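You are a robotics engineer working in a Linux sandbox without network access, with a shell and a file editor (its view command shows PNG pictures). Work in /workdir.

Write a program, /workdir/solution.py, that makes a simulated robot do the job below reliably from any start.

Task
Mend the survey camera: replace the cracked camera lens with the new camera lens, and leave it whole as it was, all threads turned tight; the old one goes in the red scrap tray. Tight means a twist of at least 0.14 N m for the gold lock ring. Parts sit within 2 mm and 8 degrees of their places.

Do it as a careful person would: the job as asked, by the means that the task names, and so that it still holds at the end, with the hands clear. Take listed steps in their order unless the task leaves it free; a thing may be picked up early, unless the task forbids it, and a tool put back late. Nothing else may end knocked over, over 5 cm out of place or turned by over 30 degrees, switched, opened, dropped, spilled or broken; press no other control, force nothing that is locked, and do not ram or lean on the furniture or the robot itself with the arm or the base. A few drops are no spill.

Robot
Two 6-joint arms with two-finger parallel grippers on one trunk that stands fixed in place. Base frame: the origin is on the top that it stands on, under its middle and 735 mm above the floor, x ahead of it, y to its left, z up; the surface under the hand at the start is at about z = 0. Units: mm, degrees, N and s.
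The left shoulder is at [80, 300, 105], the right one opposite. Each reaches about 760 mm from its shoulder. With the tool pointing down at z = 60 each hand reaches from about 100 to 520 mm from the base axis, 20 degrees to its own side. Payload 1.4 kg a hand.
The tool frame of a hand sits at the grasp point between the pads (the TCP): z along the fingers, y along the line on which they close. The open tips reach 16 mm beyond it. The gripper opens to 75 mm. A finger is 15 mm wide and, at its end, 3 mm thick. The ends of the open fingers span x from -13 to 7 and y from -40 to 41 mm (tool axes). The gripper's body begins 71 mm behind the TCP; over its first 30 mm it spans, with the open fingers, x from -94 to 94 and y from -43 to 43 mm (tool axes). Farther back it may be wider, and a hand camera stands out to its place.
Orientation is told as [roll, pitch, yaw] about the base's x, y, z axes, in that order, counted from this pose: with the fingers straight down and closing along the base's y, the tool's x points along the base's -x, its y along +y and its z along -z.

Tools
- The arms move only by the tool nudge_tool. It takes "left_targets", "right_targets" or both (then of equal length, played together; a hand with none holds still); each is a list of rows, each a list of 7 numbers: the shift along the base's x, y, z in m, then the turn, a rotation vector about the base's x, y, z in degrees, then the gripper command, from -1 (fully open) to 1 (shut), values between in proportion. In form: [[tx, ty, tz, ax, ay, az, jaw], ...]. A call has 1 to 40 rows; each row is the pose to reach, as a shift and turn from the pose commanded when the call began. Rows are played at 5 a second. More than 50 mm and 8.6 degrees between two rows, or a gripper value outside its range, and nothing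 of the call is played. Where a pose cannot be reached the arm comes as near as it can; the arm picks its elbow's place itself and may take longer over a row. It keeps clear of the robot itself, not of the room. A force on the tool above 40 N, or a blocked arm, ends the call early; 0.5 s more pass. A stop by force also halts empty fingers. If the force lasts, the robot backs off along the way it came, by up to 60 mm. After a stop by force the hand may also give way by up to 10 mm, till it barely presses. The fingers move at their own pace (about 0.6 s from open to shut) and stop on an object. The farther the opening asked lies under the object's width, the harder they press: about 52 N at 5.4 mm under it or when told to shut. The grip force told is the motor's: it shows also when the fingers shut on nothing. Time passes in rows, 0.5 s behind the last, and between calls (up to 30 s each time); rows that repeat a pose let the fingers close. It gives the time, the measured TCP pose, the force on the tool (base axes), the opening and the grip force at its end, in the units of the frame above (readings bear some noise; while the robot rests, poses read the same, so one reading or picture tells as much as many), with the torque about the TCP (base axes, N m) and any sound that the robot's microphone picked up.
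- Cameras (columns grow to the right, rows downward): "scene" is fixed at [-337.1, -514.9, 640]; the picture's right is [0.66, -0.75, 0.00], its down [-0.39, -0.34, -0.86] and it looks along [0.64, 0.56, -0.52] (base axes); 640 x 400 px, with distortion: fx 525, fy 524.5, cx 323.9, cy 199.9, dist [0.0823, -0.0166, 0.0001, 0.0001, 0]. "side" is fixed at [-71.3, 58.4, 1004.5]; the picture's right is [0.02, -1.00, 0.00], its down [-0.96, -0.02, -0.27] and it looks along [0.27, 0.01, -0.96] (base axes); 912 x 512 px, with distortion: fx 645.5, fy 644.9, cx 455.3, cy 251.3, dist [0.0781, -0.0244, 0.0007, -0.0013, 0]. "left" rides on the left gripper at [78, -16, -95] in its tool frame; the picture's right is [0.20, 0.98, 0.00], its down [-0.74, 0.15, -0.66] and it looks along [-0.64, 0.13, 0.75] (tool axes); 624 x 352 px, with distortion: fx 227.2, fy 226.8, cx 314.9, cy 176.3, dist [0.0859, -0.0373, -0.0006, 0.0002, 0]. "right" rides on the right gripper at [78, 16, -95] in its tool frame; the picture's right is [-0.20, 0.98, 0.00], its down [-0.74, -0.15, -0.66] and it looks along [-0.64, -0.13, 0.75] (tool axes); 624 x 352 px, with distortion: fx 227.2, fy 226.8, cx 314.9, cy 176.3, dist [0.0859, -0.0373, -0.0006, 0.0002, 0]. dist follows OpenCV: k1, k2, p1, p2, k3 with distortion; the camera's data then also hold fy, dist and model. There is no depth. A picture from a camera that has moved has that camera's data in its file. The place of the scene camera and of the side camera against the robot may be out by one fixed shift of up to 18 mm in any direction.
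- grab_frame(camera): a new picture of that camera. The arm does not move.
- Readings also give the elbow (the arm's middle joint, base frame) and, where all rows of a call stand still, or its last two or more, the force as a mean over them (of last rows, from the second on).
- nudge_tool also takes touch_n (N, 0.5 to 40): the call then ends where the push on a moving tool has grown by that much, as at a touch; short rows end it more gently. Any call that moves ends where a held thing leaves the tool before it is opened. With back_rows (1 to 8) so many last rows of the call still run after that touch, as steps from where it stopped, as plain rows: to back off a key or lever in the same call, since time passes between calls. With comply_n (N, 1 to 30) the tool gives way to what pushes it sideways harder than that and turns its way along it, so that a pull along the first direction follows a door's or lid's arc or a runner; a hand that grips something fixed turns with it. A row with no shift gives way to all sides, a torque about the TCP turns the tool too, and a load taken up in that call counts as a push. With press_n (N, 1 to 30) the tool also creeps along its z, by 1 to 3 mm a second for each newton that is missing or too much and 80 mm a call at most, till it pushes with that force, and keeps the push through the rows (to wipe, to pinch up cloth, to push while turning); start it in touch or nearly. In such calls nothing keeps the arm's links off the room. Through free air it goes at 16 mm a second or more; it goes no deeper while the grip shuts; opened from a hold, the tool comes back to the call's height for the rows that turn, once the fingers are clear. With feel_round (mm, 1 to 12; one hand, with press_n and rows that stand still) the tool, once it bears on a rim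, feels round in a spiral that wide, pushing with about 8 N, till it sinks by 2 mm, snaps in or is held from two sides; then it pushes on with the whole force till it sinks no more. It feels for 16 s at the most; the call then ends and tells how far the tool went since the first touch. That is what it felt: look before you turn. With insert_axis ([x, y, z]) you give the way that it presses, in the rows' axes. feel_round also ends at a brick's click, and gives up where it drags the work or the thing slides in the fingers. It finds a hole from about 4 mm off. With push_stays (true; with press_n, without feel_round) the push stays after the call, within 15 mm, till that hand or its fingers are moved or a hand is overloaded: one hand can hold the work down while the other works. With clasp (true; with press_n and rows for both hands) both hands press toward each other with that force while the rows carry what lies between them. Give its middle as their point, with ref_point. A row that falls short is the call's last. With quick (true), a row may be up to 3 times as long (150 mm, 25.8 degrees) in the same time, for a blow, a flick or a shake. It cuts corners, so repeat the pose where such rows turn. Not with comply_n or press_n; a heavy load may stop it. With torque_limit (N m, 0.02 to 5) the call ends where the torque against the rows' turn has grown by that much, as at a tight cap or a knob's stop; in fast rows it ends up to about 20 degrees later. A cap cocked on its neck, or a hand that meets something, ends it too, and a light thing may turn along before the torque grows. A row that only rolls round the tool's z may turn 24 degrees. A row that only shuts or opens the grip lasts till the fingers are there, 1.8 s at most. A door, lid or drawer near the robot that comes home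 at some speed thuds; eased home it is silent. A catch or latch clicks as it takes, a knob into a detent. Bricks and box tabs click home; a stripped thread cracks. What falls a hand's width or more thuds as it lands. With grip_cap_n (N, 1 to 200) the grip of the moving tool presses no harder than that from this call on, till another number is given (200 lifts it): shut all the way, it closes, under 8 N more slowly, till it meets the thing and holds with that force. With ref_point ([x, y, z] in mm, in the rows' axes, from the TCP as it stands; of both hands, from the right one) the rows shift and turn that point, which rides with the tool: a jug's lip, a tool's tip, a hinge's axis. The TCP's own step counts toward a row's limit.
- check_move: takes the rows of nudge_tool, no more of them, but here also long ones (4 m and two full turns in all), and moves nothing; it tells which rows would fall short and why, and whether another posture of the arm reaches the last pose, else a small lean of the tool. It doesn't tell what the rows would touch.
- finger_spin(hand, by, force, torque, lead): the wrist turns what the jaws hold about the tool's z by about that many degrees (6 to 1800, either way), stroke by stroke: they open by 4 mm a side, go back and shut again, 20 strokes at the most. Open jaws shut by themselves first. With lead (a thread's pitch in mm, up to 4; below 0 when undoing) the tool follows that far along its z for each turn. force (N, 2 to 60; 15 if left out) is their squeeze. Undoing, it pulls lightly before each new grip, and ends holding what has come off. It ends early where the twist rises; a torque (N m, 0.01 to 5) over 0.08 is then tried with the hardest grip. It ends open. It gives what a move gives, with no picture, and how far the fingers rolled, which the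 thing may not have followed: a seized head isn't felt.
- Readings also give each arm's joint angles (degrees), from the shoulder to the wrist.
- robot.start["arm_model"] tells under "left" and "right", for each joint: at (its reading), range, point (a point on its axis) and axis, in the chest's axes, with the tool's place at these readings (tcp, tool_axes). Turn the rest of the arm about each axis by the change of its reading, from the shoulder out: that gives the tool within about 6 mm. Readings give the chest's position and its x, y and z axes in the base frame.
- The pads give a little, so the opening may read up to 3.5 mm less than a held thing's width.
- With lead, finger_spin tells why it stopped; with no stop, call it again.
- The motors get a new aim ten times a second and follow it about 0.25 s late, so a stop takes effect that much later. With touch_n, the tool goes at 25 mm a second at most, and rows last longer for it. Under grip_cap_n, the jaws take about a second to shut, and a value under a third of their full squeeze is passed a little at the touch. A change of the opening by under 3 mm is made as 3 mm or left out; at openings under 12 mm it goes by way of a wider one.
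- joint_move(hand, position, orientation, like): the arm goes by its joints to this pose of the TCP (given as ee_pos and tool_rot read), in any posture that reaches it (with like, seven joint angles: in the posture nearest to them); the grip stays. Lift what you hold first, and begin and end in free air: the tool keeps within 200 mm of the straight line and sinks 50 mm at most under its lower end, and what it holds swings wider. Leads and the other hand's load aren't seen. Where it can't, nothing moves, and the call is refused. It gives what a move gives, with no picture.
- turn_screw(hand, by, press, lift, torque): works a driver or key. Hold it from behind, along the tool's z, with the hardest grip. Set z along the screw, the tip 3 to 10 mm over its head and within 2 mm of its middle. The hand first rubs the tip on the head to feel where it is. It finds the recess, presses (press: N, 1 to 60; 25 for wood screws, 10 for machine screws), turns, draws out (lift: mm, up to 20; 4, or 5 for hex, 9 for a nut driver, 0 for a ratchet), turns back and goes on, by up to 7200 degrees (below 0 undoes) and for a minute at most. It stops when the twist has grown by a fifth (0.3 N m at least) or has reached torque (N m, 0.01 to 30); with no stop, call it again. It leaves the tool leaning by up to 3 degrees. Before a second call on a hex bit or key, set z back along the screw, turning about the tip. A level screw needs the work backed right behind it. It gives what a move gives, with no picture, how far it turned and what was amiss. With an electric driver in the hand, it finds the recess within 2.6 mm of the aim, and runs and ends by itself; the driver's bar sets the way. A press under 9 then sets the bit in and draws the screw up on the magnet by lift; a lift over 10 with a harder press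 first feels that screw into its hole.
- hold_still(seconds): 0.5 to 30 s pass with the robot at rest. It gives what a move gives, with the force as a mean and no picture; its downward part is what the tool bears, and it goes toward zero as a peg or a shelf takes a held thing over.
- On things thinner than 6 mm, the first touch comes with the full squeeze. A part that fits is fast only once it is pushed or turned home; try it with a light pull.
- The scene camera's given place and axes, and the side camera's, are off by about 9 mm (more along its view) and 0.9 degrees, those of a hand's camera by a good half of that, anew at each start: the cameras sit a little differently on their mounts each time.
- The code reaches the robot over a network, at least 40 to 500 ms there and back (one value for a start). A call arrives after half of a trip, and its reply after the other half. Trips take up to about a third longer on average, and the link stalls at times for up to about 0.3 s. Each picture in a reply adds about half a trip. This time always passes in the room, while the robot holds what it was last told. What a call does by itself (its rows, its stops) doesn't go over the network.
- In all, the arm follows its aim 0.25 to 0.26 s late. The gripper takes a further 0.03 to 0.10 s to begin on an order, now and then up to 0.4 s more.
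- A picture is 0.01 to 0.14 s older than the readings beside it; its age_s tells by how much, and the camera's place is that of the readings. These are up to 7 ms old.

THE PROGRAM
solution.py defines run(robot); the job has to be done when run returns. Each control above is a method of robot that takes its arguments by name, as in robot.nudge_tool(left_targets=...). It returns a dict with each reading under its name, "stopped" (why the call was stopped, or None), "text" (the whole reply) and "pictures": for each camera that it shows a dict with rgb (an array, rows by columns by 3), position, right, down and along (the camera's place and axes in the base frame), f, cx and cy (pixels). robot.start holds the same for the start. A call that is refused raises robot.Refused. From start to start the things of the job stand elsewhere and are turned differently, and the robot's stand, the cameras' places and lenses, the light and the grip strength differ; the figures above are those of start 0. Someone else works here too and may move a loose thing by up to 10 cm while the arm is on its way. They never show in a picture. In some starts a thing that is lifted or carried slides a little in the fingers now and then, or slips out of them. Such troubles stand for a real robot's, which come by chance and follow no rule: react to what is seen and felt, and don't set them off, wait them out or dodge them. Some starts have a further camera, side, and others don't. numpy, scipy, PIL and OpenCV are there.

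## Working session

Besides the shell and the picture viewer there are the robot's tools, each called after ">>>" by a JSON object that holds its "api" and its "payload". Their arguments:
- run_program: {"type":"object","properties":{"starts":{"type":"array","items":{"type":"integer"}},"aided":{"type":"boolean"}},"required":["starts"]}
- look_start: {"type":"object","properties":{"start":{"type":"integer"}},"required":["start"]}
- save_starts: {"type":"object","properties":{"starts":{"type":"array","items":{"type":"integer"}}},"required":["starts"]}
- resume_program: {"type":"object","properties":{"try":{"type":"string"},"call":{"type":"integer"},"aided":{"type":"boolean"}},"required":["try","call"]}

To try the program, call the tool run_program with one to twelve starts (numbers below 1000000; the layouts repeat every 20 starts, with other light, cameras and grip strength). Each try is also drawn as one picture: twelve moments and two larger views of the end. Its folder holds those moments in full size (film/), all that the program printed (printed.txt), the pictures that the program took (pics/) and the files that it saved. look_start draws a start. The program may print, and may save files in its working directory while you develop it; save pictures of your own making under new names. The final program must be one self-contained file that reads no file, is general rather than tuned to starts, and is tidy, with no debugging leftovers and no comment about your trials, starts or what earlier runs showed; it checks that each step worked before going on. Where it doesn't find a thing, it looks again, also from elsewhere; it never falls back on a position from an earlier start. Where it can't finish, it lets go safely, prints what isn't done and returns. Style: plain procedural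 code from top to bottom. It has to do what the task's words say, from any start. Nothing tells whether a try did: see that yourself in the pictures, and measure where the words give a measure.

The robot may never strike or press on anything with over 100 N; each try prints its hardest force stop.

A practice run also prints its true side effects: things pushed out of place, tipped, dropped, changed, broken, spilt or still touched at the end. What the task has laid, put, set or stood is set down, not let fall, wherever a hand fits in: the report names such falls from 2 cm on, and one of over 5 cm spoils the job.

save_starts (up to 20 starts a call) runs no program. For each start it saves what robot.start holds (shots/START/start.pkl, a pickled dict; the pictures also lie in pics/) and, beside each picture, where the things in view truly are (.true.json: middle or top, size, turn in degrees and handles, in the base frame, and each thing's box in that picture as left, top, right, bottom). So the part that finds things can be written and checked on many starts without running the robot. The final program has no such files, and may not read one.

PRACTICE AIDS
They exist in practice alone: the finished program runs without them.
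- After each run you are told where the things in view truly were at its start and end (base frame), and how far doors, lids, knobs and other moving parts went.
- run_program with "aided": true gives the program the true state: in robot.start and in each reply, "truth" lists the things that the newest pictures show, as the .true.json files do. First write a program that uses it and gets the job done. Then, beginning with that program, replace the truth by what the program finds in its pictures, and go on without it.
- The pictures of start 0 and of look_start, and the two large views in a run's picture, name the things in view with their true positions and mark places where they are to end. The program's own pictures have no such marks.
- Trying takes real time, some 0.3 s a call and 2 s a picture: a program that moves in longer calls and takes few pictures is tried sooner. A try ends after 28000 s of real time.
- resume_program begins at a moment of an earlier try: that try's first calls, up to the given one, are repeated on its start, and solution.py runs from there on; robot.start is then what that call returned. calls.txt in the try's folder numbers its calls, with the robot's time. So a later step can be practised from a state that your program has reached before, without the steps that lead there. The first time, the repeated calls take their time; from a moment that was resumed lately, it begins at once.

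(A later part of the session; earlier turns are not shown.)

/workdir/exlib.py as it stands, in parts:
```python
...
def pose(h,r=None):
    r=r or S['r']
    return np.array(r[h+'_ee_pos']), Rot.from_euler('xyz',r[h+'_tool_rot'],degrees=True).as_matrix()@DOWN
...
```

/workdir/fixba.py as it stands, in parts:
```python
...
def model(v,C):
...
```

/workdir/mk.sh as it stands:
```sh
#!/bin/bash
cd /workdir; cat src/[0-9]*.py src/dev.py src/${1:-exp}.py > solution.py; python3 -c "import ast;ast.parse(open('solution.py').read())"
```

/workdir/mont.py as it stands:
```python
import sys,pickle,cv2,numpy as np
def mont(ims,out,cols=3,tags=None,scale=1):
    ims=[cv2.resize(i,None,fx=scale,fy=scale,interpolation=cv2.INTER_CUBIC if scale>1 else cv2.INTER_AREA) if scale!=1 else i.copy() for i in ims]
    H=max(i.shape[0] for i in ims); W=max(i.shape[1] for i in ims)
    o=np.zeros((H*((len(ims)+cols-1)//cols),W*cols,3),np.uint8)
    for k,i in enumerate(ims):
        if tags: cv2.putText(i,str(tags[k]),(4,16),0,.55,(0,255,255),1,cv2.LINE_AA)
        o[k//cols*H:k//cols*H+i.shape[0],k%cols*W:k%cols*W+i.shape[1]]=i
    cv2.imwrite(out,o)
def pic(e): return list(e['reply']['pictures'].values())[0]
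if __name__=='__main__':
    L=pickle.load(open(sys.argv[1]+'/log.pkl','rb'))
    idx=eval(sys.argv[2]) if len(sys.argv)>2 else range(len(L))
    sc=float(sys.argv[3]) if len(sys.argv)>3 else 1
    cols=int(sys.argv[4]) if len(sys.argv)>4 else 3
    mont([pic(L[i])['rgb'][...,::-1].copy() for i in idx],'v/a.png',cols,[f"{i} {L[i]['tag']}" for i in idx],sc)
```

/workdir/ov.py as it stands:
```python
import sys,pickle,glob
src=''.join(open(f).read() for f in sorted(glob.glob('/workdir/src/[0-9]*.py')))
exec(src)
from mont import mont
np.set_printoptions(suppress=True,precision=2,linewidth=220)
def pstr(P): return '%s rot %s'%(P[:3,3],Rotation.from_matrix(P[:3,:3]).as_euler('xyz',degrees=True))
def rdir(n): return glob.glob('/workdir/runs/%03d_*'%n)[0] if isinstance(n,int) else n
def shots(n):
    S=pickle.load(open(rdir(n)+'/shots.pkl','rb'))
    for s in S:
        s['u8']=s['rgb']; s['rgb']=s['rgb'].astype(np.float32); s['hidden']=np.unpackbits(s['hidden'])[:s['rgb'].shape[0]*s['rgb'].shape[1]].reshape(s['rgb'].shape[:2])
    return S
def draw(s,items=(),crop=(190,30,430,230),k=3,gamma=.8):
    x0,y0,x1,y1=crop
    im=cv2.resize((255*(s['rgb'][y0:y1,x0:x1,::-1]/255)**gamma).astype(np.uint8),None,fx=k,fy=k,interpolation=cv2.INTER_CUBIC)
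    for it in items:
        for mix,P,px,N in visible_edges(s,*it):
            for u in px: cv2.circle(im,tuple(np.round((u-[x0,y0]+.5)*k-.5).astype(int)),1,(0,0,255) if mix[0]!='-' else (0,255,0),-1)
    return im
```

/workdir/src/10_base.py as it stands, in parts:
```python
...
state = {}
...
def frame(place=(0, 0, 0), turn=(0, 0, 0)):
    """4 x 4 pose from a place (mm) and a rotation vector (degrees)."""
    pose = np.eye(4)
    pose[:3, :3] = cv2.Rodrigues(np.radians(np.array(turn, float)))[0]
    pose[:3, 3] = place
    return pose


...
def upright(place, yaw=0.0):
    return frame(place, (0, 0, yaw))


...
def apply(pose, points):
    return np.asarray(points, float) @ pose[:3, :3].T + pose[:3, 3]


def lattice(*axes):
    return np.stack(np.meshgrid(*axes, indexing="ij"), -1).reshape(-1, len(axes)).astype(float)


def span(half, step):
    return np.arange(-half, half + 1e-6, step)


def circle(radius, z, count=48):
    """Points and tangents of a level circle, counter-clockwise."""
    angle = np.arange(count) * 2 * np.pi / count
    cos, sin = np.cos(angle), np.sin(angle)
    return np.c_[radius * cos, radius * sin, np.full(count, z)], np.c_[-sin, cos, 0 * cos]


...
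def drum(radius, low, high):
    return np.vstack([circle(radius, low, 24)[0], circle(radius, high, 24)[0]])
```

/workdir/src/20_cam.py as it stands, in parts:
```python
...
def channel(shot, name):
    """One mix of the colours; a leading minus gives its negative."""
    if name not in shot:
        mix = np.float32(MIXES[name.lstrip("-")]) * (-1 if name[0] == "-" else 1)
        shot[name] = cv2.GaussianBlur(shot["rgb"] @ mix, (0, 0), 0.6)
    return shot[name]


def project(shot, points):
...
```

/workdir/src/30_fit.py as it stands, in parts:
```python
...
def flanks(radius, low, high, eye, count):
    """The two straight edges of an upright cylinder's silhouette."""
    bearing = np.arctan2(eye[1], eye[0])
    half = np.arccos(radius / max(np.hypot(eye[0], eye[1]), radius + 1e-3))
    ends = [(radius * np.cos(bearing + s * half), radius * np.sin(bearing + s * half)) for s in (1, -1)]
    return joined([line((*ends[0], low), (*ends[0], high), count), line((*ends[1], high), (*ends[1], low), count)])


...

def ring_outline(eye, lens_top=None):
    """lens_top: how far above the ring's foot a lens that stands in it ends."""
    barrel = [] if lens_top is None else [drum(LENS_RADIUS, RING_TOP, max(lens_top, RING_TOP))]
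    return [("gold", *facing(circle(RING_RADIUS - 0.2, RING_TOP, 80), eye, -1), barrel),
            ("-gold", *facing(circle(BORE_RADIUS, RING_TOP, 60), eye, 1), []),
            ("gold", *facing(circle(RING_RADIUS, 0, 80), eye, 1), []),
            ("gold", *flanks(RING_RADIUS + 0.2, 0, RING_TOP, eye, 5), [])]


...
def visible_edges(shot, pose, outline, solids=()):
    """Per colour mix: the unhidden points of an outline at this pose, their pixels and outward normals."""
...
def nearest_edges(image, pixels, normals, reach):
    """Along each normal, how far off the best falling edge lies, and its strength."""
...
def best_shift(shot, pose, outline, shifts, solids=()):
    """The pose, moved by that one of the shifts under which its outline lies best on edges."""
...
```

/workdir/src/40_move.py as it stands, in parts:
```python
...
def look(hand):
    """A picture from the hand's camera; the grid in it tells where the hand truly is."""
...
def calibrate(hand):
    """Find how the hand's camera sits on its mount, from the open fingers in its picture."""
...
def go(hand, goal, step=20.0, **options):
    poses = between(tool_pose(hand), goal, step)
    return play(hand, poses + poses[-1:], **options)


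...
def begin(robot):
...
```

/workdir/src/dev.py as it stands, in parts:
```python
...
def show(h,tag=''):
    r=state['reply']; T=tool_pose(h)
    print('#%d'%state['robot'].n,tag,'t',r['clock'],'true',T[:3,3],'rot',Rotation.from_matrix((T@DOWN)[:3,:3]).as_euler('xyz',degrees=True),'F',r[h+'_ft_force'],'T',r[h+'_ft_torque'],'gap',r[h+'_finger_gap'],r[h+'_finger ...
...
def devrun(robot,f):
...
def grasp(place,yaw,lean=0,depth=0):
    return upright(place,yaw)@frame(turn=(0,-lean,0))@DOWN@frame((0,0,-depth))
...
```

View /workdir/v/a.png

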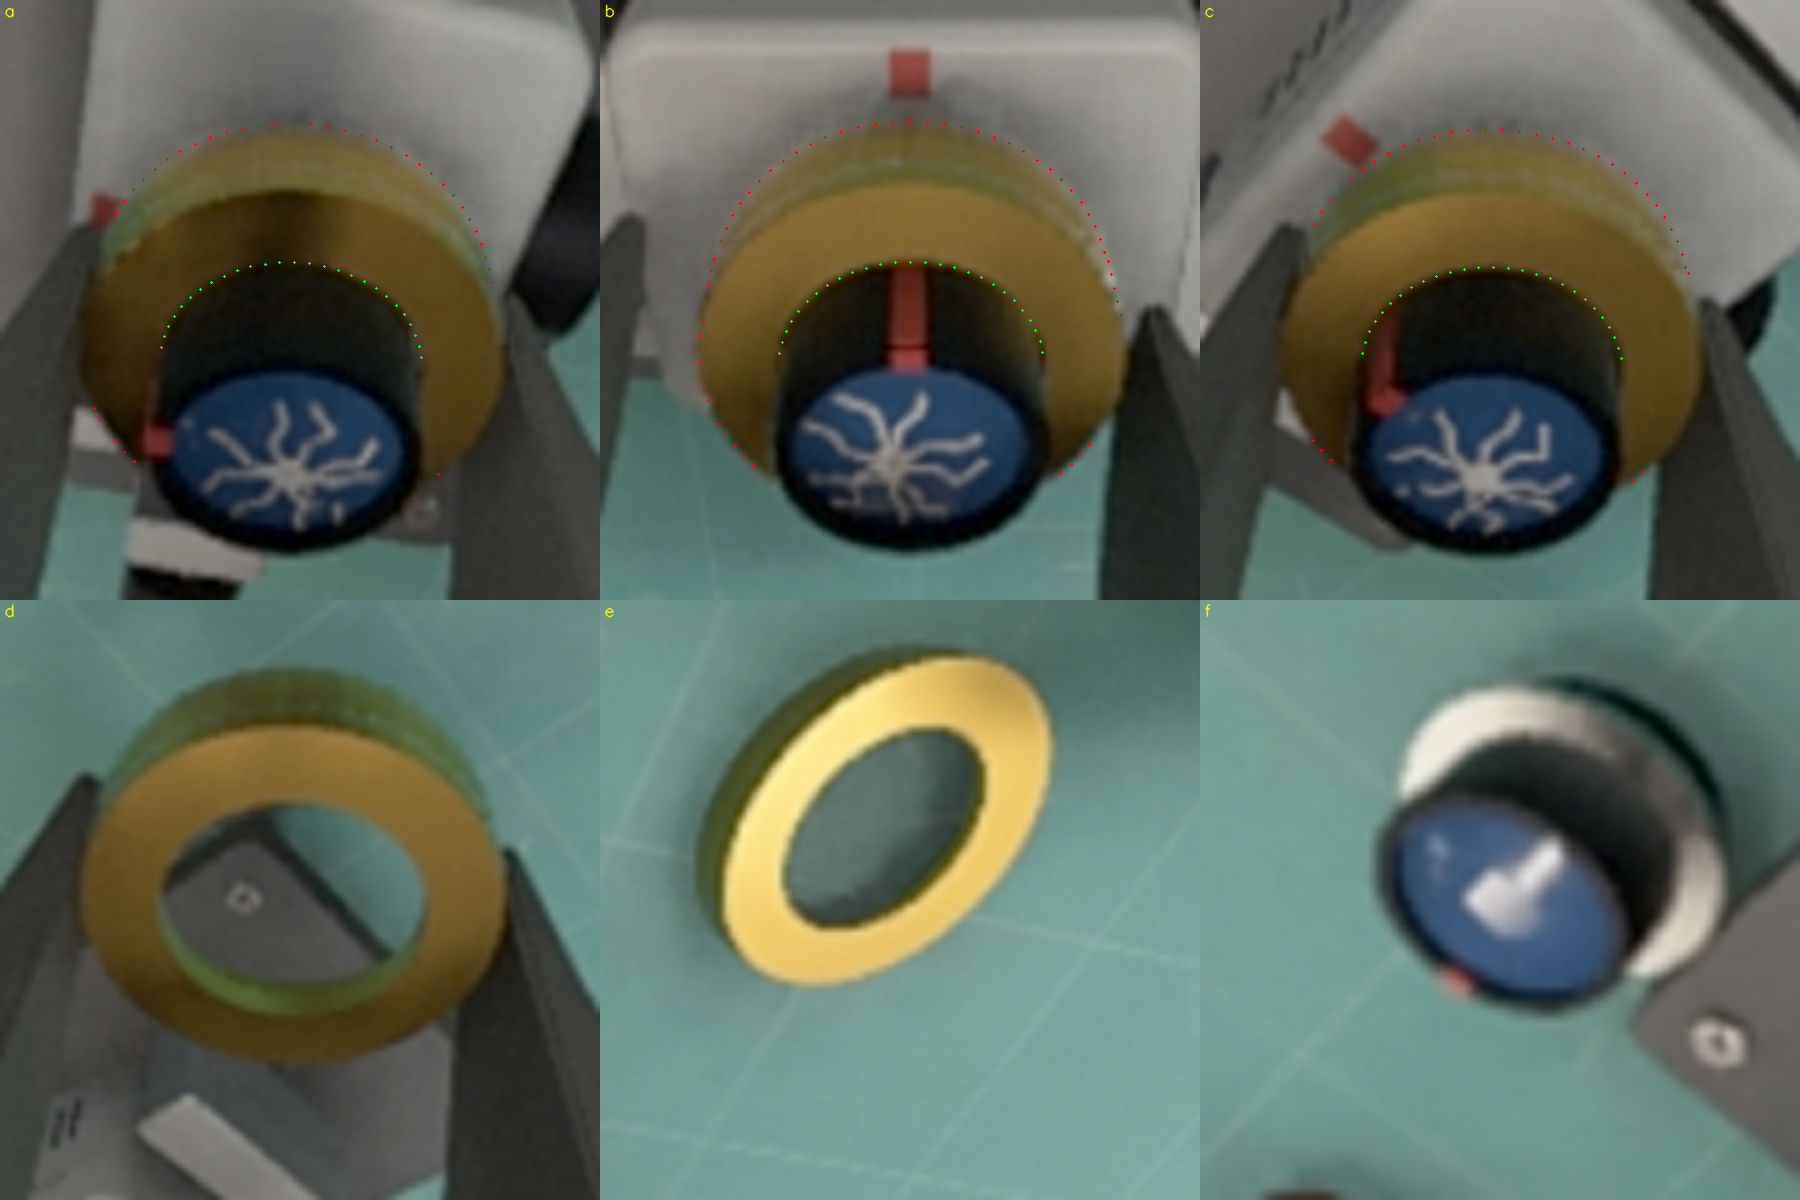

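```bash
cd /workdir && cat > par.py <<'E'
from ov import *
def parfit(groups,model,p0,free,reaches=(3,2,1.5,1.5),verbose=True):
    """groups: list of (shots, pose(s)->4x4 base, dof mask, extra solids fn). model(p)->outline fn"""
    names=list(free); p=dict(p0); X=[np.zeros(6) for g in groups]
    for reach in reaches:
        obs=[]
        for gi,(S,base,mask,kw) in enumerate(groups):
            for s in S:
                P=base(s)@frame(X[gi][:3],X[gi][3:]); eye=apply(inv(P),s['pose'][:3,3])
                full=model(p,eye,**kw)
                for ei,(mix,pts,tan,own,sel) in enumerate(full):
                    idx=np.nonzero(sel)[0]
                    if not len(idx): continue
                    v=visible_edges(s,P,lambda e:[(mix,pts[idx],tan[idx],own)])
                    if not v: continue
                    _,q,px,N=v[0]; ii=[idx[np.argmin(norm(pts[idx]-a,axis=1))] for a in q]
                    o,st=nearest_edges(channel(s,mix),px,N,reach)
                    obs.append((gi,s,ei,np.array(ii),px+N*o[:,None],N,np.clip((st-2)/5,0,1),eye))
        def unpack(x):
            q=dict(p); q.update(zip(names,x)); k=len(names); Y=[]
            for g in groups:
                m=np.array(g[2],bool); y=np.zeros(6); y[m]=x[k:k+m.sum()]; k+=m.sum(); Y.append(y)
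            return q,Y
        def f(x,parts=False):
            q,Y=unpack(x); out=[]; cache={}
            for gi,s,ei,ii,h,N,w,eye in obs:
                if id(s)+gi not in cache: cache[id(s)+gi]=(model(q,eye,**groups[gi][3]),groups[gi][1](s)@frame(Y[gi][:3],Y[gi][3:]))
                M,P=cache[id(s)+gi]
                out.append(w*np.sum((project(s,apply(P,M[ei][1][ii]))-h)*N,1))
            return out if parts else np.hstack(out)
        x0=np.r_[[p[n] for n in names],np.hstack([X[i][np.array(g[2],bool)] for i,g in enumerate(groups)])]
        r=least_squares(f,x0,loss='cauchy',f_scale=.3,max_nfev=12); p,X=unpack(r.x)
    print({k:round(float(v),2) for k,v in p.items()})
    R=f(r.x,True)
    for gi,g in enumerate(groups):
        print('group',gi,pstr(g[1](g[0][0])@frame(X[gi][:3],X[gi][3:])),X[gi])
        for ei in sorted({o[2] for o in obs}):
            k=[i for i,o in enumerate(obs) if o[0]==gi and o[2]==ei]
            if not k: continue
            w=np.hstack([obs[i][6] for i in k]); rr=np.hstack([R[i] for i in k]); ok=w>.5
            if ok.any(): print('   edge',ei,'n',len(w),'strong %.2f'%ok.mean(),'med %.2f'%np.median(rr[ok]/w[ok]),'mad %.2f'%np.median(np.abs(rr[ok]/w[ok])),'inl %.2f'%np.mean(ok&(np.abs(rr)<.8*w)))
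    return p,X
def side(e,eye,sign): return sign*np.sum((eye-e[0])[:,:2]*e[1][:,1::-1]*[1,-1],axis=1)>0
E
cat > t5.py <<'E'
from par import *
def lens(p,eye):
    barrel=drum(p['r'],p['fz'],p['top']); A=lambda n:np.ones(n,bool)
    g=circle(p['gr'],p['gz'],60); t=circle(p['r'],p['top'],60); b=circle(p['r2'],p['fz'],48); f=circle(p['fr'],p['fz'],60); fb=circle(p['fr'],p['fb'],60); gn=circle(p['gr2'],p['top'],60)
    return [('blue',*g,[],side(g,eye,-1)),('blue',*gn,[],side(gn,eye,1)),('-light',*t,[],side(t,eye,-1)),('-light',*flanks(p['r'],p['fz']+2,p['top'],eye,8),[],A(16)),('-light',*b,[],side(b,eye,1)),('grey',*f,[barrel],A(60)),('-light',*fb,[],side(fb,eye,1))]
p0=dict(r=14.5,r2=14.5,top=38.65,gr=12,gr2=12,gz=37.5,fr=19.6,fz=18.6,fb=14.7)
B=shots(8); D=shots(11); E=shots(12)
def near(S,P):
    out=[]
    for s in S:
        u=project(s,P[:3,3]+[0,0,25]); 
        if s['sure'] and 30<u[0]<594 and 30<u[1]<320 and s['hidden'][int(u[1]),int(u[0])]==0: out.append(s)
    return out
T=upright((152,16.2,0)); M=upright((232.04,91.25,63.4))
g1=near(B,T)+near(D,T)[::4]+near(E,T)[::7]; print(len(g1))
seat=[s for s in B if s['n'] in(33,36,40,42)]+[s for s in D if s['n'] in (18,32,46,60,74)]
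s42=[s for s in B if s['n']==42][0]; H=inv(s42['pose'])@M
hand=[s for s in B if s['n']>=52]
p,X=parfit([(g1,lambda s:T,(1,1,0,0,0,0),{}),(seat,lambda s:M,(0,0,1,0,0,0),{}),(hand,lambda s:s['pose']@H,(1,1,1,1,1,0),{})],lens,p0,['r','r2','top','gr','gr2','gz','fr','fz','fb'])
ol=lambda e:[(m,a[s],b[s],o) for m,a,b,o,s in lens(p,e)]
def dr(s,P):
    u=project(s,P[:3,3]+[0,0,25]).astype(int); x0=int(np.clip(u[0]-50,0,524)); y0=int(np.clip(u[1]-50,0,252)); return draw(s,[(P,ol)],crop=(x0,y0,x0+100,y0+100),k=6,gamma=.7)
mont([dr(g1[1],T@frame(X[0][:3])),dr(g1[-8],T@frame(X[0][:3])),dr(seat[0],M@frame(X[1][:3])),dr(seat[2],M@frame(X[1][:3])),dr(hand[3],hand[3]['pose']@H@frame(X[2][:3],X[2][3:])),dr(hand[-2],hand[-2]['pose']@H@frame(X[2][:3],X[2][3:]))],'v/a.png',3,list('abcdef'),1)
E
time python3 t5.py
```

```text
32
{'r': 14.64, 'r2': 14.47, 'top': 38.39, 'gr': 12.41, 'gr2': 12.25, 'gz': 36.54, 'fr': 19.49, 'fz': 18.16, 'fb': 9.26}
group 0 [151.66  15.72   0.  ] rot [0. 0. 0.] [-0.34 -0.48  0.    0.    0.    0.  ]
   edge 0 n 962 strong 1.00 med 0.01 mad 0.10 inl 0.99
   edge 1 n 872 strong 0.90 med 0.03 mad 0.10 inl 0.89
   edge 2 n 960 strong 0.99 med 0.06 mad 0.10 inl 0.94
   edge 3 n 487 strong 1.00 med -0.07 mad 0.10 inl 1.00
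   edge 4 n 716 strong 0.87 med 0.03 mad 0.13 inl 0.84
   edge 5 n 1208 strong 0.88 med -0.01 mad 0.21 inl 0.85
   edge 6 n 858 strong 0.57 med -0.02 mad 0.43 inl 0.45
group 1 [232.04  91.25  63.11] rot [0. 0. 0.] [ 0.    0.   -0.29  0.    0.    0.  ]
   edge 0 n 244 strong 0.74 med -0.11 mad 0.36 inl 0.64
   edge 1 n 217 strong 0.98 med -0.10 mad 0.32 inl 0.83
   edge 2 n 208 strong 0.98 med -0.12 mad 0.32 inl 0.97
   edge 3 n 48 strong 0.81 med 0.88 mad 0.96 inl 0.25
   edge 4 n 174 strong 0.51 med -0.21 mad 0.52 inl 0.35
   edge 6 n 229 strong 0.20 med 0.76 mad 1.31 inl 0.06
group 2 [230.71  91.24  88.1 ] rot [-0.73  0.51  0.23] [-0.24 -0.79 -0.44 -0.6  -0.08  0.  ]
   edge 0 n 250 strong 0.50 med -0.04 mad 0.26 inl 0.49
   edge 1 n 220 strong 0.92 med -0.02 mad 0.14 inl 0.90
   edge 2 n 190 strong 0.99 med -0.01 mad 0.10 inl 0.97
   edge 4 n 180 strong 0.61 med -0.05 mad 0.61 inl 0.39
   edge 5 n 250 strong 0.36 med -0.08 mad 0.16 inl 0.32
   edge 6 n 260 strong 0.65 med 0.55 mad 0.65 inl 0.36
real	0m20.110s
user	0m22.960s
sys	0m0.451s
```

View /workdir/v/a.png

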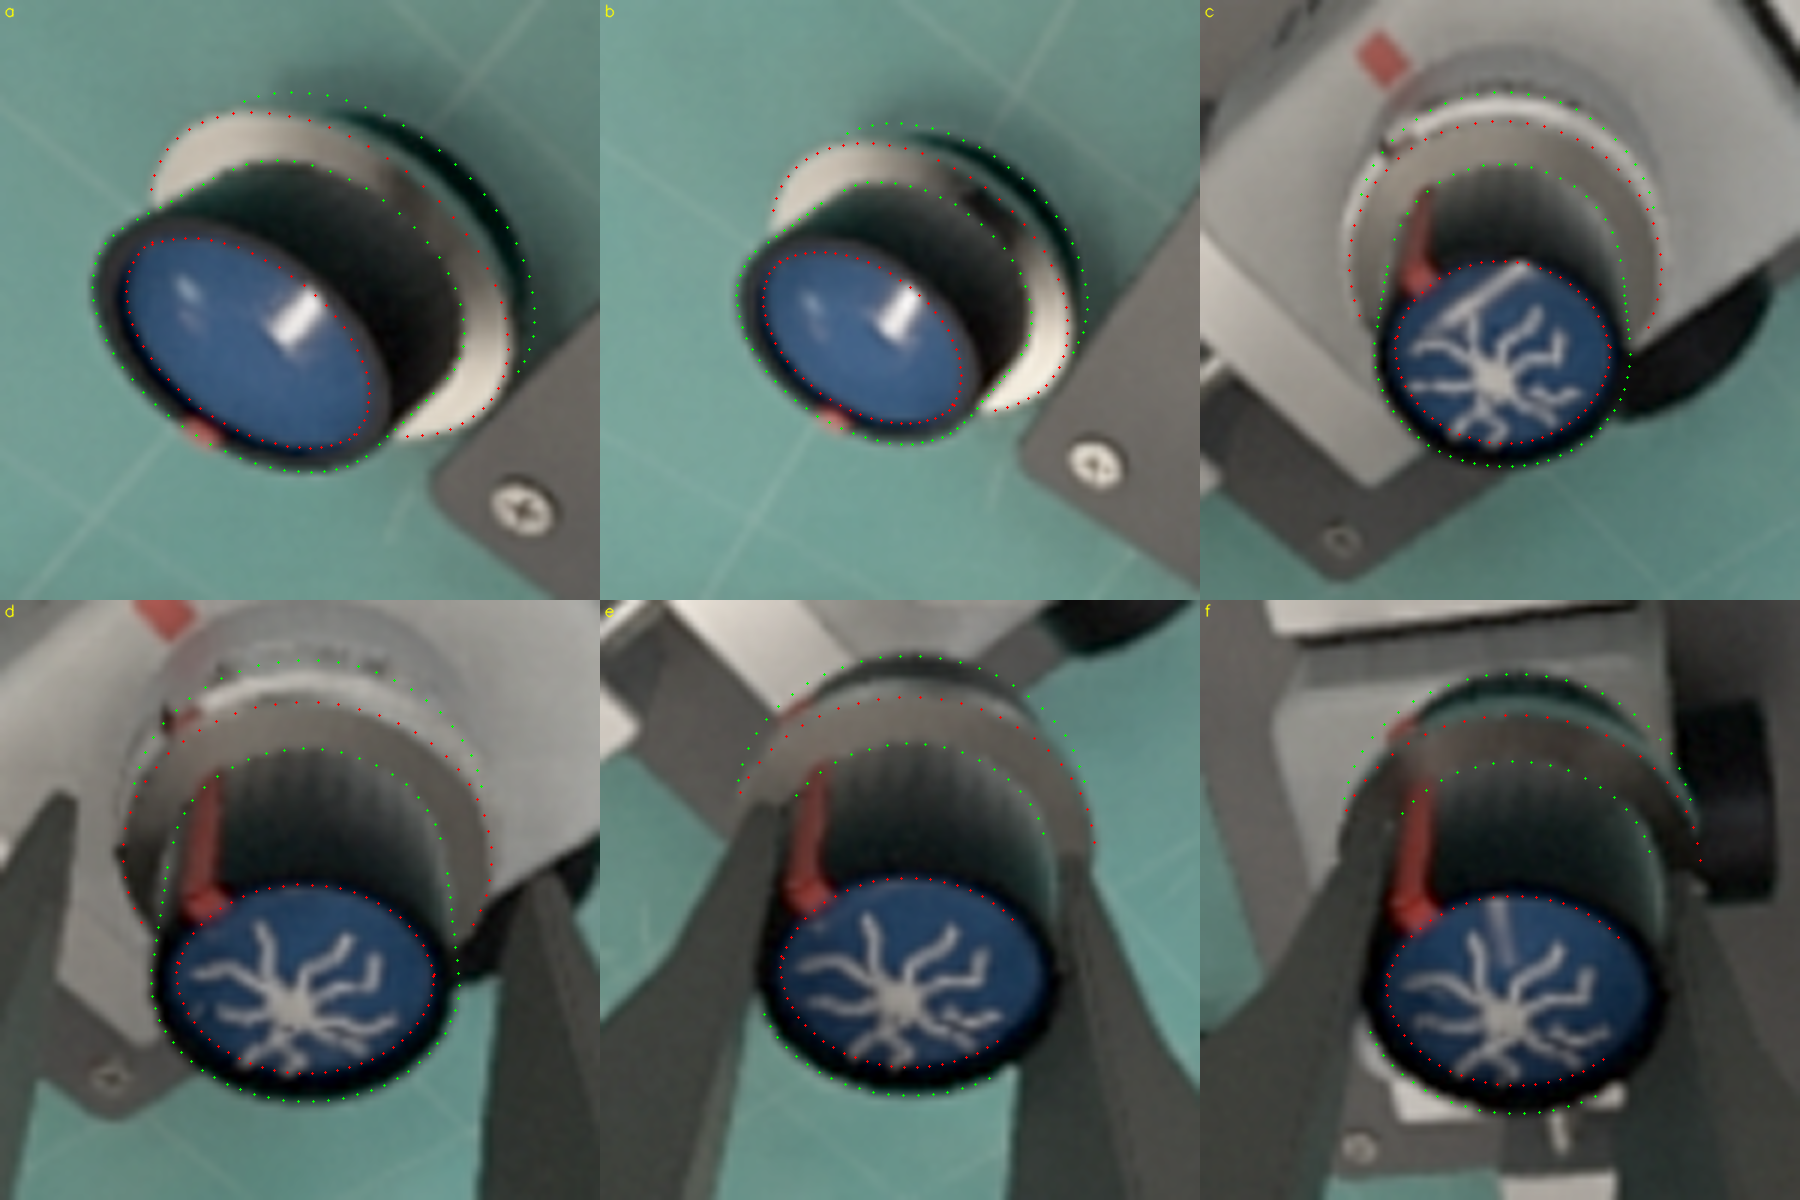

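```bash
cd /workdir && python3 - <<'E'
s=open('t5.py').read()
s=s.replace("fb=circle(p['fr'],p['fb'],60)","fb=circle(p['sr'],0,90)").replace("('-light',*fb,[],side(fb,eye,1))","('-light',*fb,[drum(p['fr']-1,15,p['fz'])],side(fb,eye,1))").replace("fb=14.7","sr=15").replace("'fz','fb'","'fz','sr'")
open('t5.py','w').write(s)
E
python3 t5.py
cat > t6.py <<'E'
from par import *
def ring(p,eye,lens_top=None):
    barrel=[] if lens_top is None else [drum(14.6,p['top'],lens_top)]
    o=circle(p['r'],p['top'],90); i=circle(p['ri'],p['top'],72); f=circle(p['rf'],0,90); A=lambda n:np.ones(n,bool)
    return [('gold',*o,barrel,side(o,eye,-1)),('red',*o,[],side(o,eye,1)),('-gold',*i,[],side(i,eye,1)),('-red',*i,barrel,side(i,eye,-1)),('gold',*f,[],side(f,eye,1))]
p0=dict(r=24.5,ri=15.4,rf=24.6,top=14)
B=shots(8); D=shots(11); E=shots(12); F=shots(13)
def near(S,P):
    out=[]
    for s in S:
        u=project(s,P[:3,3]+[0,0,10]); 
        if s['sure'] and 30<u[0]<594 and 30<u[1]<320 and s['hidden'][int(u[1]),int(u[0])]==0: out.append(s)
    return out
T=upright((135,229,0)); M=upright((232.04,91.25,72))
g1=near([s for s in B if s['n']>31],T)+near(D,T)[::4]; print(len(g1))
T=best_shift(g1[0],T,ring_outline,lattice(span(4,.5),span(4,.5),[0]))
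seat=[s for s in F if s['n']>60][::5]+[s for s in E if s['n']>=125]
s14=[s for s in B if s['n']==14][0]; H=inv(s14['pose'])@upright((232.29,90.67,79))
hand=[s for s in B if s['n'] in(20,23,26)]
p,X=parfit([(g1,lambda s:T,(1,1,0,0,0,0),{}),(seat,lambda s:M,(1,1,1,0,0,0),{'lens_top':29.5}),(hand,lambda s:s['pose']@H,(1,1,1,1,1,0),{})],ring,p0,['r','ri','rf','top'])
E
python3 t6.py
```

```text
32
{'r': 14.66, 'r2': 14.51, 'top': 38.11, 'gr': 12.42, 'gr2': 12.27, 'gz': 36.28, 'fr': 19.53, 'fz': 17.95, 'sr': 15.31}
group 0 [151.63  15.51   0.  ] rot [0. 0. 0.] [-0.37 -0.69  0.    0.    0.    0.  ]
   edge 0 n 962 strong 1.00 med 0.01 mad 0.10 inl 0.99
   edge 1 n 871 strong 0.90 med 0.03 mad 0.10 inl 0.89
   edge 2 n 960 strong 0.99 med 0.06 mad 0.11 inl 0.94
   edge 3 n 487 strong 1.00 med -0.07 mad 0.10 inl 1.00
   edge 4 n 716 strong 0.88 med 0.03 mad 0.13 inl 0.84
   edge 5 n 1207 strong 0.88 med -0.01 mad 0.22 inl 0.85
   edge 6 n 949 strong 0.98 med 0.05 mad 0.21 inl 0.96
group 1 [232.04  91.25  63.39] rot [0. 0. 0.] [ 0.    0.   -0.01  0.    0.    0.  ]
   edge 0 n 244 strong 0.74 med -0.10 mad 0.36 inl 0.64
   edge 1 n 217 strong 0.98 med -0.07 mad 0.33 inl 0.85
   edge 2 n 208 strong 0.98 med -0.09 mad 0.34 inl 0.98
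   edge 3 n 48 strong 0.79 med 0.90 mad 0.96 inl 0.25
   edge 4 n 174 strong 0.50 med -0.17 mad 0.51 inl 0.34
   edge 6 n 248 strong 0.07 med -1.05 mad 1.55 inl 0.01
group 2 [230.56  91.71  88.59] rot [-0.17  0.59  0.23] [-0.39 -0.32  0.05 -0.03 -0.    0.  ]
   edge 0 n 250 strong 0.50 med -0.02 mad 0.20 inl 0.50
   edge 1 n 220 strong 0.92 med -0.07 mad 0.16 inl 0.90
   edge 2 n 190 strong 0.99 med 0.01 mad 0.09 inl 0.98
   edge 4 n 180 strong 0.47 med -0.02 mad 0.28 inl 0.40
   edge 5 n 250 strong 0.36 med 0.11 mad 0.24 inl 0.32
   edge 6 n 280 strong 0.79 med -0.01 mad 0.15 inl 0.75
1
{'r': 24.52, 'ri': 15.4, 'rf': 23.97, 'top': 14.3}
group 0 [135.34 228.72   0.  ] rot [0. 0. 0.] [-0.16 -1.28  0.    0.    0.    0.  ]
   edge 0 n 49 strong 1.00 med -0.06 mad 0.06 inl 1.00
   edge 1 n 41 strong 1.00 med -0.33 mad 0.33 inl 1.00
   edge 2 n 33 strong 1.00 med 0.12 mad 0.14 inl 1.00
   edge 3 n 39 strong 1.00 med 0.26 mad 0.26 inl 1.00
   edge 4 n 41 strong 0.73 med 0.32 mad 0.32 inl 0.71
group 1 [232.03  91.13  71.76] rot [0. 0. 0.] [-0.01 -0.12 -0.24  0.    0.    0.  ]
   edge 0 n 195 strong 0.86 med 0.10 mad 0.18 inl 0.85
   edge 1 n 410 strong 0.78 med -0.03 mad 0.12 inl 0.77
   edge 2 n 413 strong 0.96 med 0.04 mad 0.14 inl 0.96
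   edge 4 n 463 strong 0.94 med -0.04 mad 0.20 inl 0.91
group 2 [231.03  91.46 114.89] rot [-0.4  -0.47 -0.47] [-0.79  0.87  0.71 -0.21 -0.01  0.  ]
   edge 0 n 93 strong 1.00 med 0.17 mad 0.23 inl 1.00
   edge 1 n 87 strong 1.00 med 0.02 mad 0.09 inl 1.00
   edge 2 n 93 strong 1.00 med -0.22 mad 0.22 inl 1.00
   edge 3 n 123 strong 0.72 med -0.59 mad 0.63 inl 0.59
   edge 4 n 105 strong 0.91 med 0.06 mad 0.19 inl 0.84
```

```bash
cd /workdir && cat > src/exp.py <<'E'
def exp(robot):
    begin(robot)
    for h,s in (('left',1),('right',-1)):
        go(h,grasp((250,280*s,160),0)); print(calibrate(h),pstr(state[h]['mount']))
        for yaw in (45,-5,-60,-115):
            go(h,grasp((250,280*s,160),yaw*s)); sh=look(h); show(h); print(sh.get('grid'),state[h]['shift error'],state[h]['turn error'])
        if h=='left':
            r=robot.check_move(left_targets=[[0,0,0,0,0,60,-1],[-.12,-.05,-.14,0,0,60,-1],[.3,0,0,0,0,60,-1]]); print({k:v for k,v in r.items()})
            r=robot.check_move(left_targets=[[0,0,0,0,0,60,-1]]); print({k:v for k,v in r.items()})
        go(h,grasp((230,330*s,160),-40*s))
    print(state['grid origin'])
def run(robot): devrun(robot,exp)
E
./mk.sh
```

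```text
(no output)
```

>>> {"api": "run_program", "payload": {"starts": [1,2,3,4,5,6,7,8,9,11,12,13], "aided": true}}

```text
start 1: the program ran to its end; ended at 42 s after 24 calls; force stops 0; side effects: none; picture: runs/014_start1/film.png
truly, at the start (base frame, mm): new camera lens middle [236.0, 198.0, 20.0], turned -1.0 degrees; gold lock ring middle [280.0, 50.0, 79.0], turned -90.0 degrees; cracked camera lens middle [280.0, 50.0, 83.0], turned -90.0 degrees; optic scrap top [250.0, -185.0, 4.0], turned -94.0 degrees; leaflet middle [490.0, 147.0, 133.0], turned -87.0 degrees; red scrap tray middle [250.0, -185.0, 15.0], turned -94.0 degrees; red motor arm middle [620.0, -270.0, 25.0], turned 170.0 degrees; black cell carrier middle [520.0, -470.0, 49.0], turned -100.0 degrees
truly, at the end (base frame, mm): new camera lens middle [236.0, 198.0, 20.0], turned -1.0 degrees; gold lock ring middle [280.0, 50.0, 79.0], turned -90.0 degrees; cracked camera lens middle [280.0, 50.0, 83.0], turned -90.0 degrees; optic scrap top [250.0, -185.0, 4.0], turned -94.0 degrees; red scrap tray middle [250.0, -185.0, 15.0], turned -94.0 degrees; leaflet middle [490.0, 147.0, 133.0], turned -87.0 degrees; black cell carrier middle [520.0, -470.0, 49.0], turned -100.0 degrees; red motor arm middle [620.0, -270.0, 25.0], turned 170.0 degrees
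0, 147.0, 133.0], 'size': [420.0, 193.0, 265.0], 'yaw': -87.0, 'tilt': 0, 'foot_top_z': [0.0, 265.0]}], 'pictures': {}}
{'stopped': None, 'text': 'every row is in reach', 'every row is in reach': '', 'truth': [{'name': 'new camera lens', 'centre': [236.0, 198.0, 20.0], 'size': [39.0, 39.0, 39.0], 'yaw': -1.0, 'tilt': 0, 'foot_top_z': [0.0, 39.0]}, {'name': 'gold lock ring', 'centre': [280.0, 50.0, 79.0], 'size': [50.0, 50.0, 14.0], 'yaw': -90.0, 'tilt': 0, 'foot_top_z': [72.0, 86.0]}, {'name': 'cracked camera lens', 'centre': [280.0, 50.0, 83.0], 'size': [39.0, 39.0, 39.0], 'yaw': -90.0, 'tilt': 0, 'foot_top_z': [63.0, 102.0]}, {'name': 'optic scrap', 'top': [250.0, -185.0, 4.0], 'size': [124.0, 94.0], 'yaw': -94.0}, {'name': 'red scrap tray', 'centre': [250.0, -185.0, 15.0], 'size': [130.0, 100.0, 30.0], 'yaw': -94.0, 'tilt': 0, 'foot_top_z': [0.0, 30.0]}, {'name': 'red motor arm', 'centre': [620.0, -270.0, 25.0], 'size': [101.0, 32.0, 50.0], 'yaw': 170.0, 'tilt': 0, 'foot_top_z': [0.0, 50.0]}, {'name': 'black cell carrier', 'centre': [520.0, -470.0, 49.0], 'size': [121.0, 55.0, 98.0], 'yaw': -100.0, 'tilt': 0, 'foot_top_z': [0.0, 98.0]}, {'name': 'leaflet', 'centre': [490.0, 147.0, 133.0], 'size': [420.0, 193.0, 265.0], 'yaw': -87.0, 'tilt': 0, 'foot_top_z': [0.0, 265.0]}], 'pictures': {}}
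True [ 73.9   17.87 -90.33] rot [-40.83   0.68 101.39]
#17  t 27.3 true [ 259.02 -282.16  163.23] rot [  0.78  -0.96 -48.94] F [2.6, -0.3, 1.2] T [0.03, -0.03, -0.02] gap 75.0 0.0 stop None 
(np.float32(0.90440184), np.int64(3031), np.float64(0.22926530729211395), np.float64(0.05019024212363987)) [ 8.42 -2.26  1.03] [-0.32 -1.51 -4.44]
#19  t 30.6 true [ 245.72 -277.27  159.74] rot [-0.19 -0.06  3.36] F [-0.5, 0.2, 0.2] T [0.0, -0.01, -0.01] gap 75.0 0.0 stop None 
(np.float32(0.877776), np.int64(2459), np.float64(0.2347606337310275), np.float64(0.05263920454902233)) [ 5.92 -0.07  0.94] [-0.24 -1.59 -4.43]
#21  t 34.3 true [ 248.31 -281.03  158.97] rot [-0.5  -0.49 59.9 ] F [1.6, 0.1, 1.7] T [0.01, -0.01, -0.05] gap 75.0 0.0 stop None 
(np.float32(0.90021276), np.int64(3272), np.float64(0.18442164844084466), np.float64(0.038549029722963216)) [ 2.51 -0.73  0.97] [-0.  -1.7 -4.5]
#23  t 37.5 true [ 249.17 -282.14  159.92] rot [ -0.47  -0.1  111.63] F [1.3, -0.3, 2.1] T [0.04, -0.01, -0.03] gap 75.0 0.1 stop None 
(np.float32(0.8767216), np.int64(2540), np.float64(0.2403580718324461), np.float64(0.054506850723144394)) [ 1.07 -3.54  1.62] [ 0.17 -1.63 -4.08]
[ 0.49 -1.41]

start 2: the program ran to its end; ended at 40 s after 24 calls; force stops 0; side effects: none; picture: runs/014_start2/film.png
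truly, at the start (base frame, mm): new camera lens middle [360.0, 117.0, 20.0], turned -19.0 degrees; gold lock ring middle [380.0, 0.0, 79.0], turned -90.0 degrees; cracked camera lens middle [380.0, 0.0, 83.0], turned -90.0 degrees; optic scrap top [350.0, -235.0, 4.0], turned -94.0 degrees; red scrap tray middle [350.0, -235.0, 15.0], turned -94.0 degrees; red motor arm middle [720.0, -320.0, 25.0], turned 170.0 degrees; black cell carrier middle [620.0, -520.0, 49.0], turned -100.0 degrees; leaflet middle [614.0, 3.0, 133.0], turned -96.0 degrees
truly, at the end (base frame, mm): new camera lens middle [360.0, 117.0, 20.0], turned -19.0 degrees; gold lock ring middle [380.0, 0.0, 79.0], turned -90.0 degrees; cracked camera lens middle [380.0, 0.0, 83.0], turned -90.0 degrees; optic scrap top [350.0, -235.0, 4.0], turned -94.0 degrees; red scrap tray middle [350.0, -235.0, 15.0], turned -94.0 degrees
et', 'centre': [614.0, 3.0, 133.0], 'size': [420.0, 193.0, 265.0], 'yaw': -96.0, 'tilt': 0, 'foot_top_z': [0.0, 265.0]}], 'pictures': {}}
{'stopped': None, 'text': 'every row is in reach', 'every row is in reach': '', 'truth': [{'name': 'new camera lens', 'centre': [360.0, 117.0, 20.0], 'size': [39.0, 39.0, 39.0], 'yaw': -19.0, 'tilt': 2, 'foot_top_z': [0.0, 40.0]}, {'name': 'gold lock ring', 'centre': [380.0, 0.0, 79.0], 'size': [50.0, 50.0, 14.0], 'yaw': -90.0, 'tilt': 0, 'foot_top_z': [72.0, 86.0]}, {'name': 'cracked camera lens', 'centre': [380.0, 0.0, 83.0], 'size': [39.0, 39.0, 39.0], 'yaw': -90.0, 'tilt': 0, 'foot_top_z': [63.0, 102.0]}, {'name': 'optic scrap', 'top': [350.0, -235.0, 4.0], 'size': [124.0, 94.0], 'yaw': -94.0}, {'name': 'red scrap tray', 'centre': [350.0, -235.0, 15.0], 'size': [130.0, 100.0, 30.0], 'yaw': -94.0, 'tilt': 0, 'foot_top_z': [0.0,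 30.0]}, {'name': 'red motor arm', 'centre': [720.0, -320.0, 25.0], 'size': [101.0, 32.0, 50.0], 'yaw': 170.0, 'tilt': 0, 'foot_top_z': [0.0, 50.0]}, {'name': 'black cell carrier', 'centre': [620.0, -520.0, 49.0], 'size': [121.0, 55.0, 98.0], 'yaw': -100.0, 'tilt': 0, 'foot_top_z': [0.0, 98.0]}, {'name': 'leaflet', 'centre': [614.0, 3.0, 133.0], 'size': [420.0, 193.0, 265.0], 'yaw': -96.0, 'tilt': 0, 'foot_top_z': [0.0, 265.0]}], 'pictures': {}}
True [ 78.09  18.17 -86.77] rot [-40.8    0.02 101.3 ]
#17  t 26.9 true [ 254.86 -283.92  162.93] rot [  2.36  -2.59 -44.37] F [0.6, 1.0, -0.3] T [-0.01, 0.0, 0.05] gap 75.1 0.0 stop None 
(np.float32(0.95709664), np.int64(3654), np.float64(0.15796460546899713), np.float64(0.03424953601952083)) [ 4.46 -2.62  1.43] [-0.27 -3.51  0.18]
#19  t 30.4 true [ 250.59 -277.21  158.08] rot [ 0.12 -0.74  3.61] F [-0.8, -0.5, 0.7] T [-0.01, -0.02, -0.02] gap 75.1 0.0 stop None 
(np.float32(0.9541712), np.int64(4210), np.float64(0.1528562295300373), np.float64(0.03466319667781309)) [ 5.39 -0.51  0.08] [ 0.26 -3.83  0.21]
#21  t 34.0 true [ 249.37 -275.74  160.55] rot [ 0.08 -0.12 60.12] F [2.3, 0.0, 1.1] T [0.0, 0.0, -0.03] gap 75.1 0.1 stop None 
(np.float32(0.9558923), np.int64(4383), np.float64(0.1555428895395923), np.float64(0.03225352203014819)) [4.57 3.66 0.55] [ 0.85 -3.75  0.27]
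#23  t 36.5 true [ 249.42 -276.65  159.28] rot [-0.21 -0.37 84.06] F [2.0, 0.1, 0.9] T [0.0, 0.0, -0.02] gap 75.1 0.1 stop None 
(np.float32(0.960111), np.int64(3678), np.float64(0.2006015515826102), np.float64(0.044790047351056426)) [3.92 3.75 1.18] [ 1.17 -3.76  0.49]
[-1.17 -1.54]

start 3: the program ran to its end; ended at 32 s after 24 calls; force stops 0; side effects: none; picture: runs/014_start3/film.png
truly, at the start (base frame, mm): new camera lens middle [111.0, 144.0, 20.0], turned -161.0 degrees; gold lock ring middle [280.0, 100.0, 79.0], turned -90.0 degrees; cracked camera lens middle [280.0, 100.0, 83.0], turned -90.0 degrees; optic scrap top [250.0, -135.0, 4.0], turned -94.0 degrees; black cell carrier middle [520.0, -420.0, 49.0], turned -100.0 degrees; red motor arm middle [620.0, -220.0, 25.0], turned 170.0 degrees; red scrap tray middle [250.0, -135.0, 15.0], turned -94.0 degrees; leaflet middle [580.0, 92.0, 133.0], turned -86.0 degrees
truly, at the end (base frame, mm): new camera lens middle [111.0, 144.0, 20.0], turned -161.0 degrees; gold lock ring middle [280.0, 100.0, 79.0], turned -90.0 degrees; cracked camera lens middle [280.0, 100.0, 83.0], turned -90.0 degrees; optic scrap top [250.0, -135.0, 4.0], turned -94.0 degrees; red scrap tray middle [250.0, -135.0, 15.0], turned -94.0 degrees; black cell carrier middle [520.0, -420.0, 49.0], turned -100.0 degrees; red motor arm middle [620.0, -220.0, 25.0], turned 170.0 degrees; leaflet middle [580.0, 92.0, 133.0], turned -86.0 degrees
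entre': [580.0, 92.0, 133.0], 'size': [420.0, 193.0, 265.0], 'yaw': -86.0, 'tilt': 0, 'foot_top_z': [0.0, 265.0]}], 'pictures': {}}
{'stopped': None, 'text': 'every row is in reach', 'every row is in reach': '', 'truth': [{'name': 'new camera lens', 'centre': [111.0, 144.0, 20.0], 'size': [39.0, 39.0, 39.0], 'yaw': -161.0, 'tilt': 0, 'foot_top_z': [0.0, 39.0]}, {'name': 'gold lock ring', 'centre': [280.0, 100.0, 79.0], 'size': [50.0, 50.0, 14.0], 'yaw': -90.0, 'tilt': 0, 'foot_top_z': [72.0, 86.0]}, {'name': 'cracked camera lens', 'centre': [280.0, 100.0, 83.0], 'size': [39.0, 39.0, 39.0], 'yaw': -90.0, 'tilt': 0, 'foot_top_z': [63.0, 102.0]}, {'name': 'optic scrap', 'top': [250.0, -135.0, 4.0], 'size': [124.0, 94.0], 'yaw': -94.0}, {'name': 'black cell carrier', 'centre': [520.0, -420.0, 49.0], 'size': [121.0, 55.0, 98.0], 'yaw': -100.0, 'tilt': 0, 'foot_top_z': [0.0, 98.0]}, {'name': 'red motor arm', 'centre': [620.0, -220.0, 25.0], 'size': [101.0, 32.0, 50.0], 'yaw': 170.0, 'tilt': 0, 'foot_top_z': [0.0, 50.0]}, {'name': 'red scrap tray', 'centre': [250.0, -135.0, 15.0], 'size': [130.0, 100.0, 30.0], 'yaw': -94.0, 'tilt': 0, 'foot_top_z': [0.0, 30.0]}, {'name': 'leaflet', 'centre': [580.0, 92.0, 133.0], 'size': [420.0, 193.0, 265.0], 'yaw': -86.0, 'tilt': 0, 'foot_top_z': [0.0, 265.0]}], 'pictures': {}}
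True [ 75.28  18.63 -97.66] rot [-41.18  -0.14 101.45]
#17  t 20.3 true [ 256.16 -279.75  160.63] rot [ -0.45  -0.82 -47.3 ] F [2.2, 0.4, 1.3] T [0.06, -0.04, 0.04] gap 75.0 0.1 stop None 
(np.float32(0.958745), np.int64(3820), np.float64(0.19693339794457804), np.float64(0.04148236194920099)) [5.66 0.75 0.13] [-0.9  -0.24 -3.01]
#19  t 23.0 true [ 245.83 -281.89  160.2 ] rot [-1.01  0.35  2.9 ] F [2.0, 0.2, 1.9] T [0.0, 0.01, -0.02] gap 75.0 0.0 stop None 
(np.float32(0.9356476), np.int64(3260), np.float64(0.2254585160415548), np.float64(0.049593058763538235)) [3.83 1.21 0.7 ] [-1.18 -0.45 -3.28]
#21  t 25.8 true [ 250.13 -279.54  160.64] rot [-0.32 -0.73 59.74] F [2.6, 0.5, 1.7] T [0.0, 0.01, -0.06] gap 75.0 0.1 stop None 
(np.float32(0.92152613), np.int64(3939), np.float64(0.15799647973034886), np.float64(0.03137441256479867)) [1.83 0.56 1.14] [-1.08 -0.8  -3.38]
#23  t 28.4 true [ 248.38 -279.38  159.79] rot [ -0.32  -0.43 115.45] F [2.4, 0.7, 0.4] T [0.05, -0.02, -0.07] gap 75.0 0.1 stop None 
(np.float32(0.9249543), np.int64(3117), np.float64(0.1941584660398403), np.float64(0.04265243574233778)) [ 0.58 -0.78  1.09] [-0.72 -0.95 -3.06]
[-1.98  2.24]

start 4: the program ran to its end; ended at 34 s after 24 calls; force stops 0; side effects: none; picture: runs/014_start4/film.png
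truly, at the start (base frame, mm): new camera lens middle [238.0, 47.0, 20.0], turned 61.0 degrees; gold lock ring middle [330.0, 0.0, 79.0], turned -90.0 degrees; cracked camera lens middle [330.0, 0.0, 83.0], turned -90.0 degrees; optic scrap top [300.0, -235.0, 4.0], turned -94.0 degrees; red scrap tray middle [300.0, -235.0, 15.0], turned -94.0 degrees; red motor arm middle [670.0, -320.0, 25.0], turned 170.0 degrees; black cell carrier middle [570.0, -520.0, 49.0], turned -100.0 degrees; leaflet middle [588.0, -41.0, 133.0], turned -106.0 degrees
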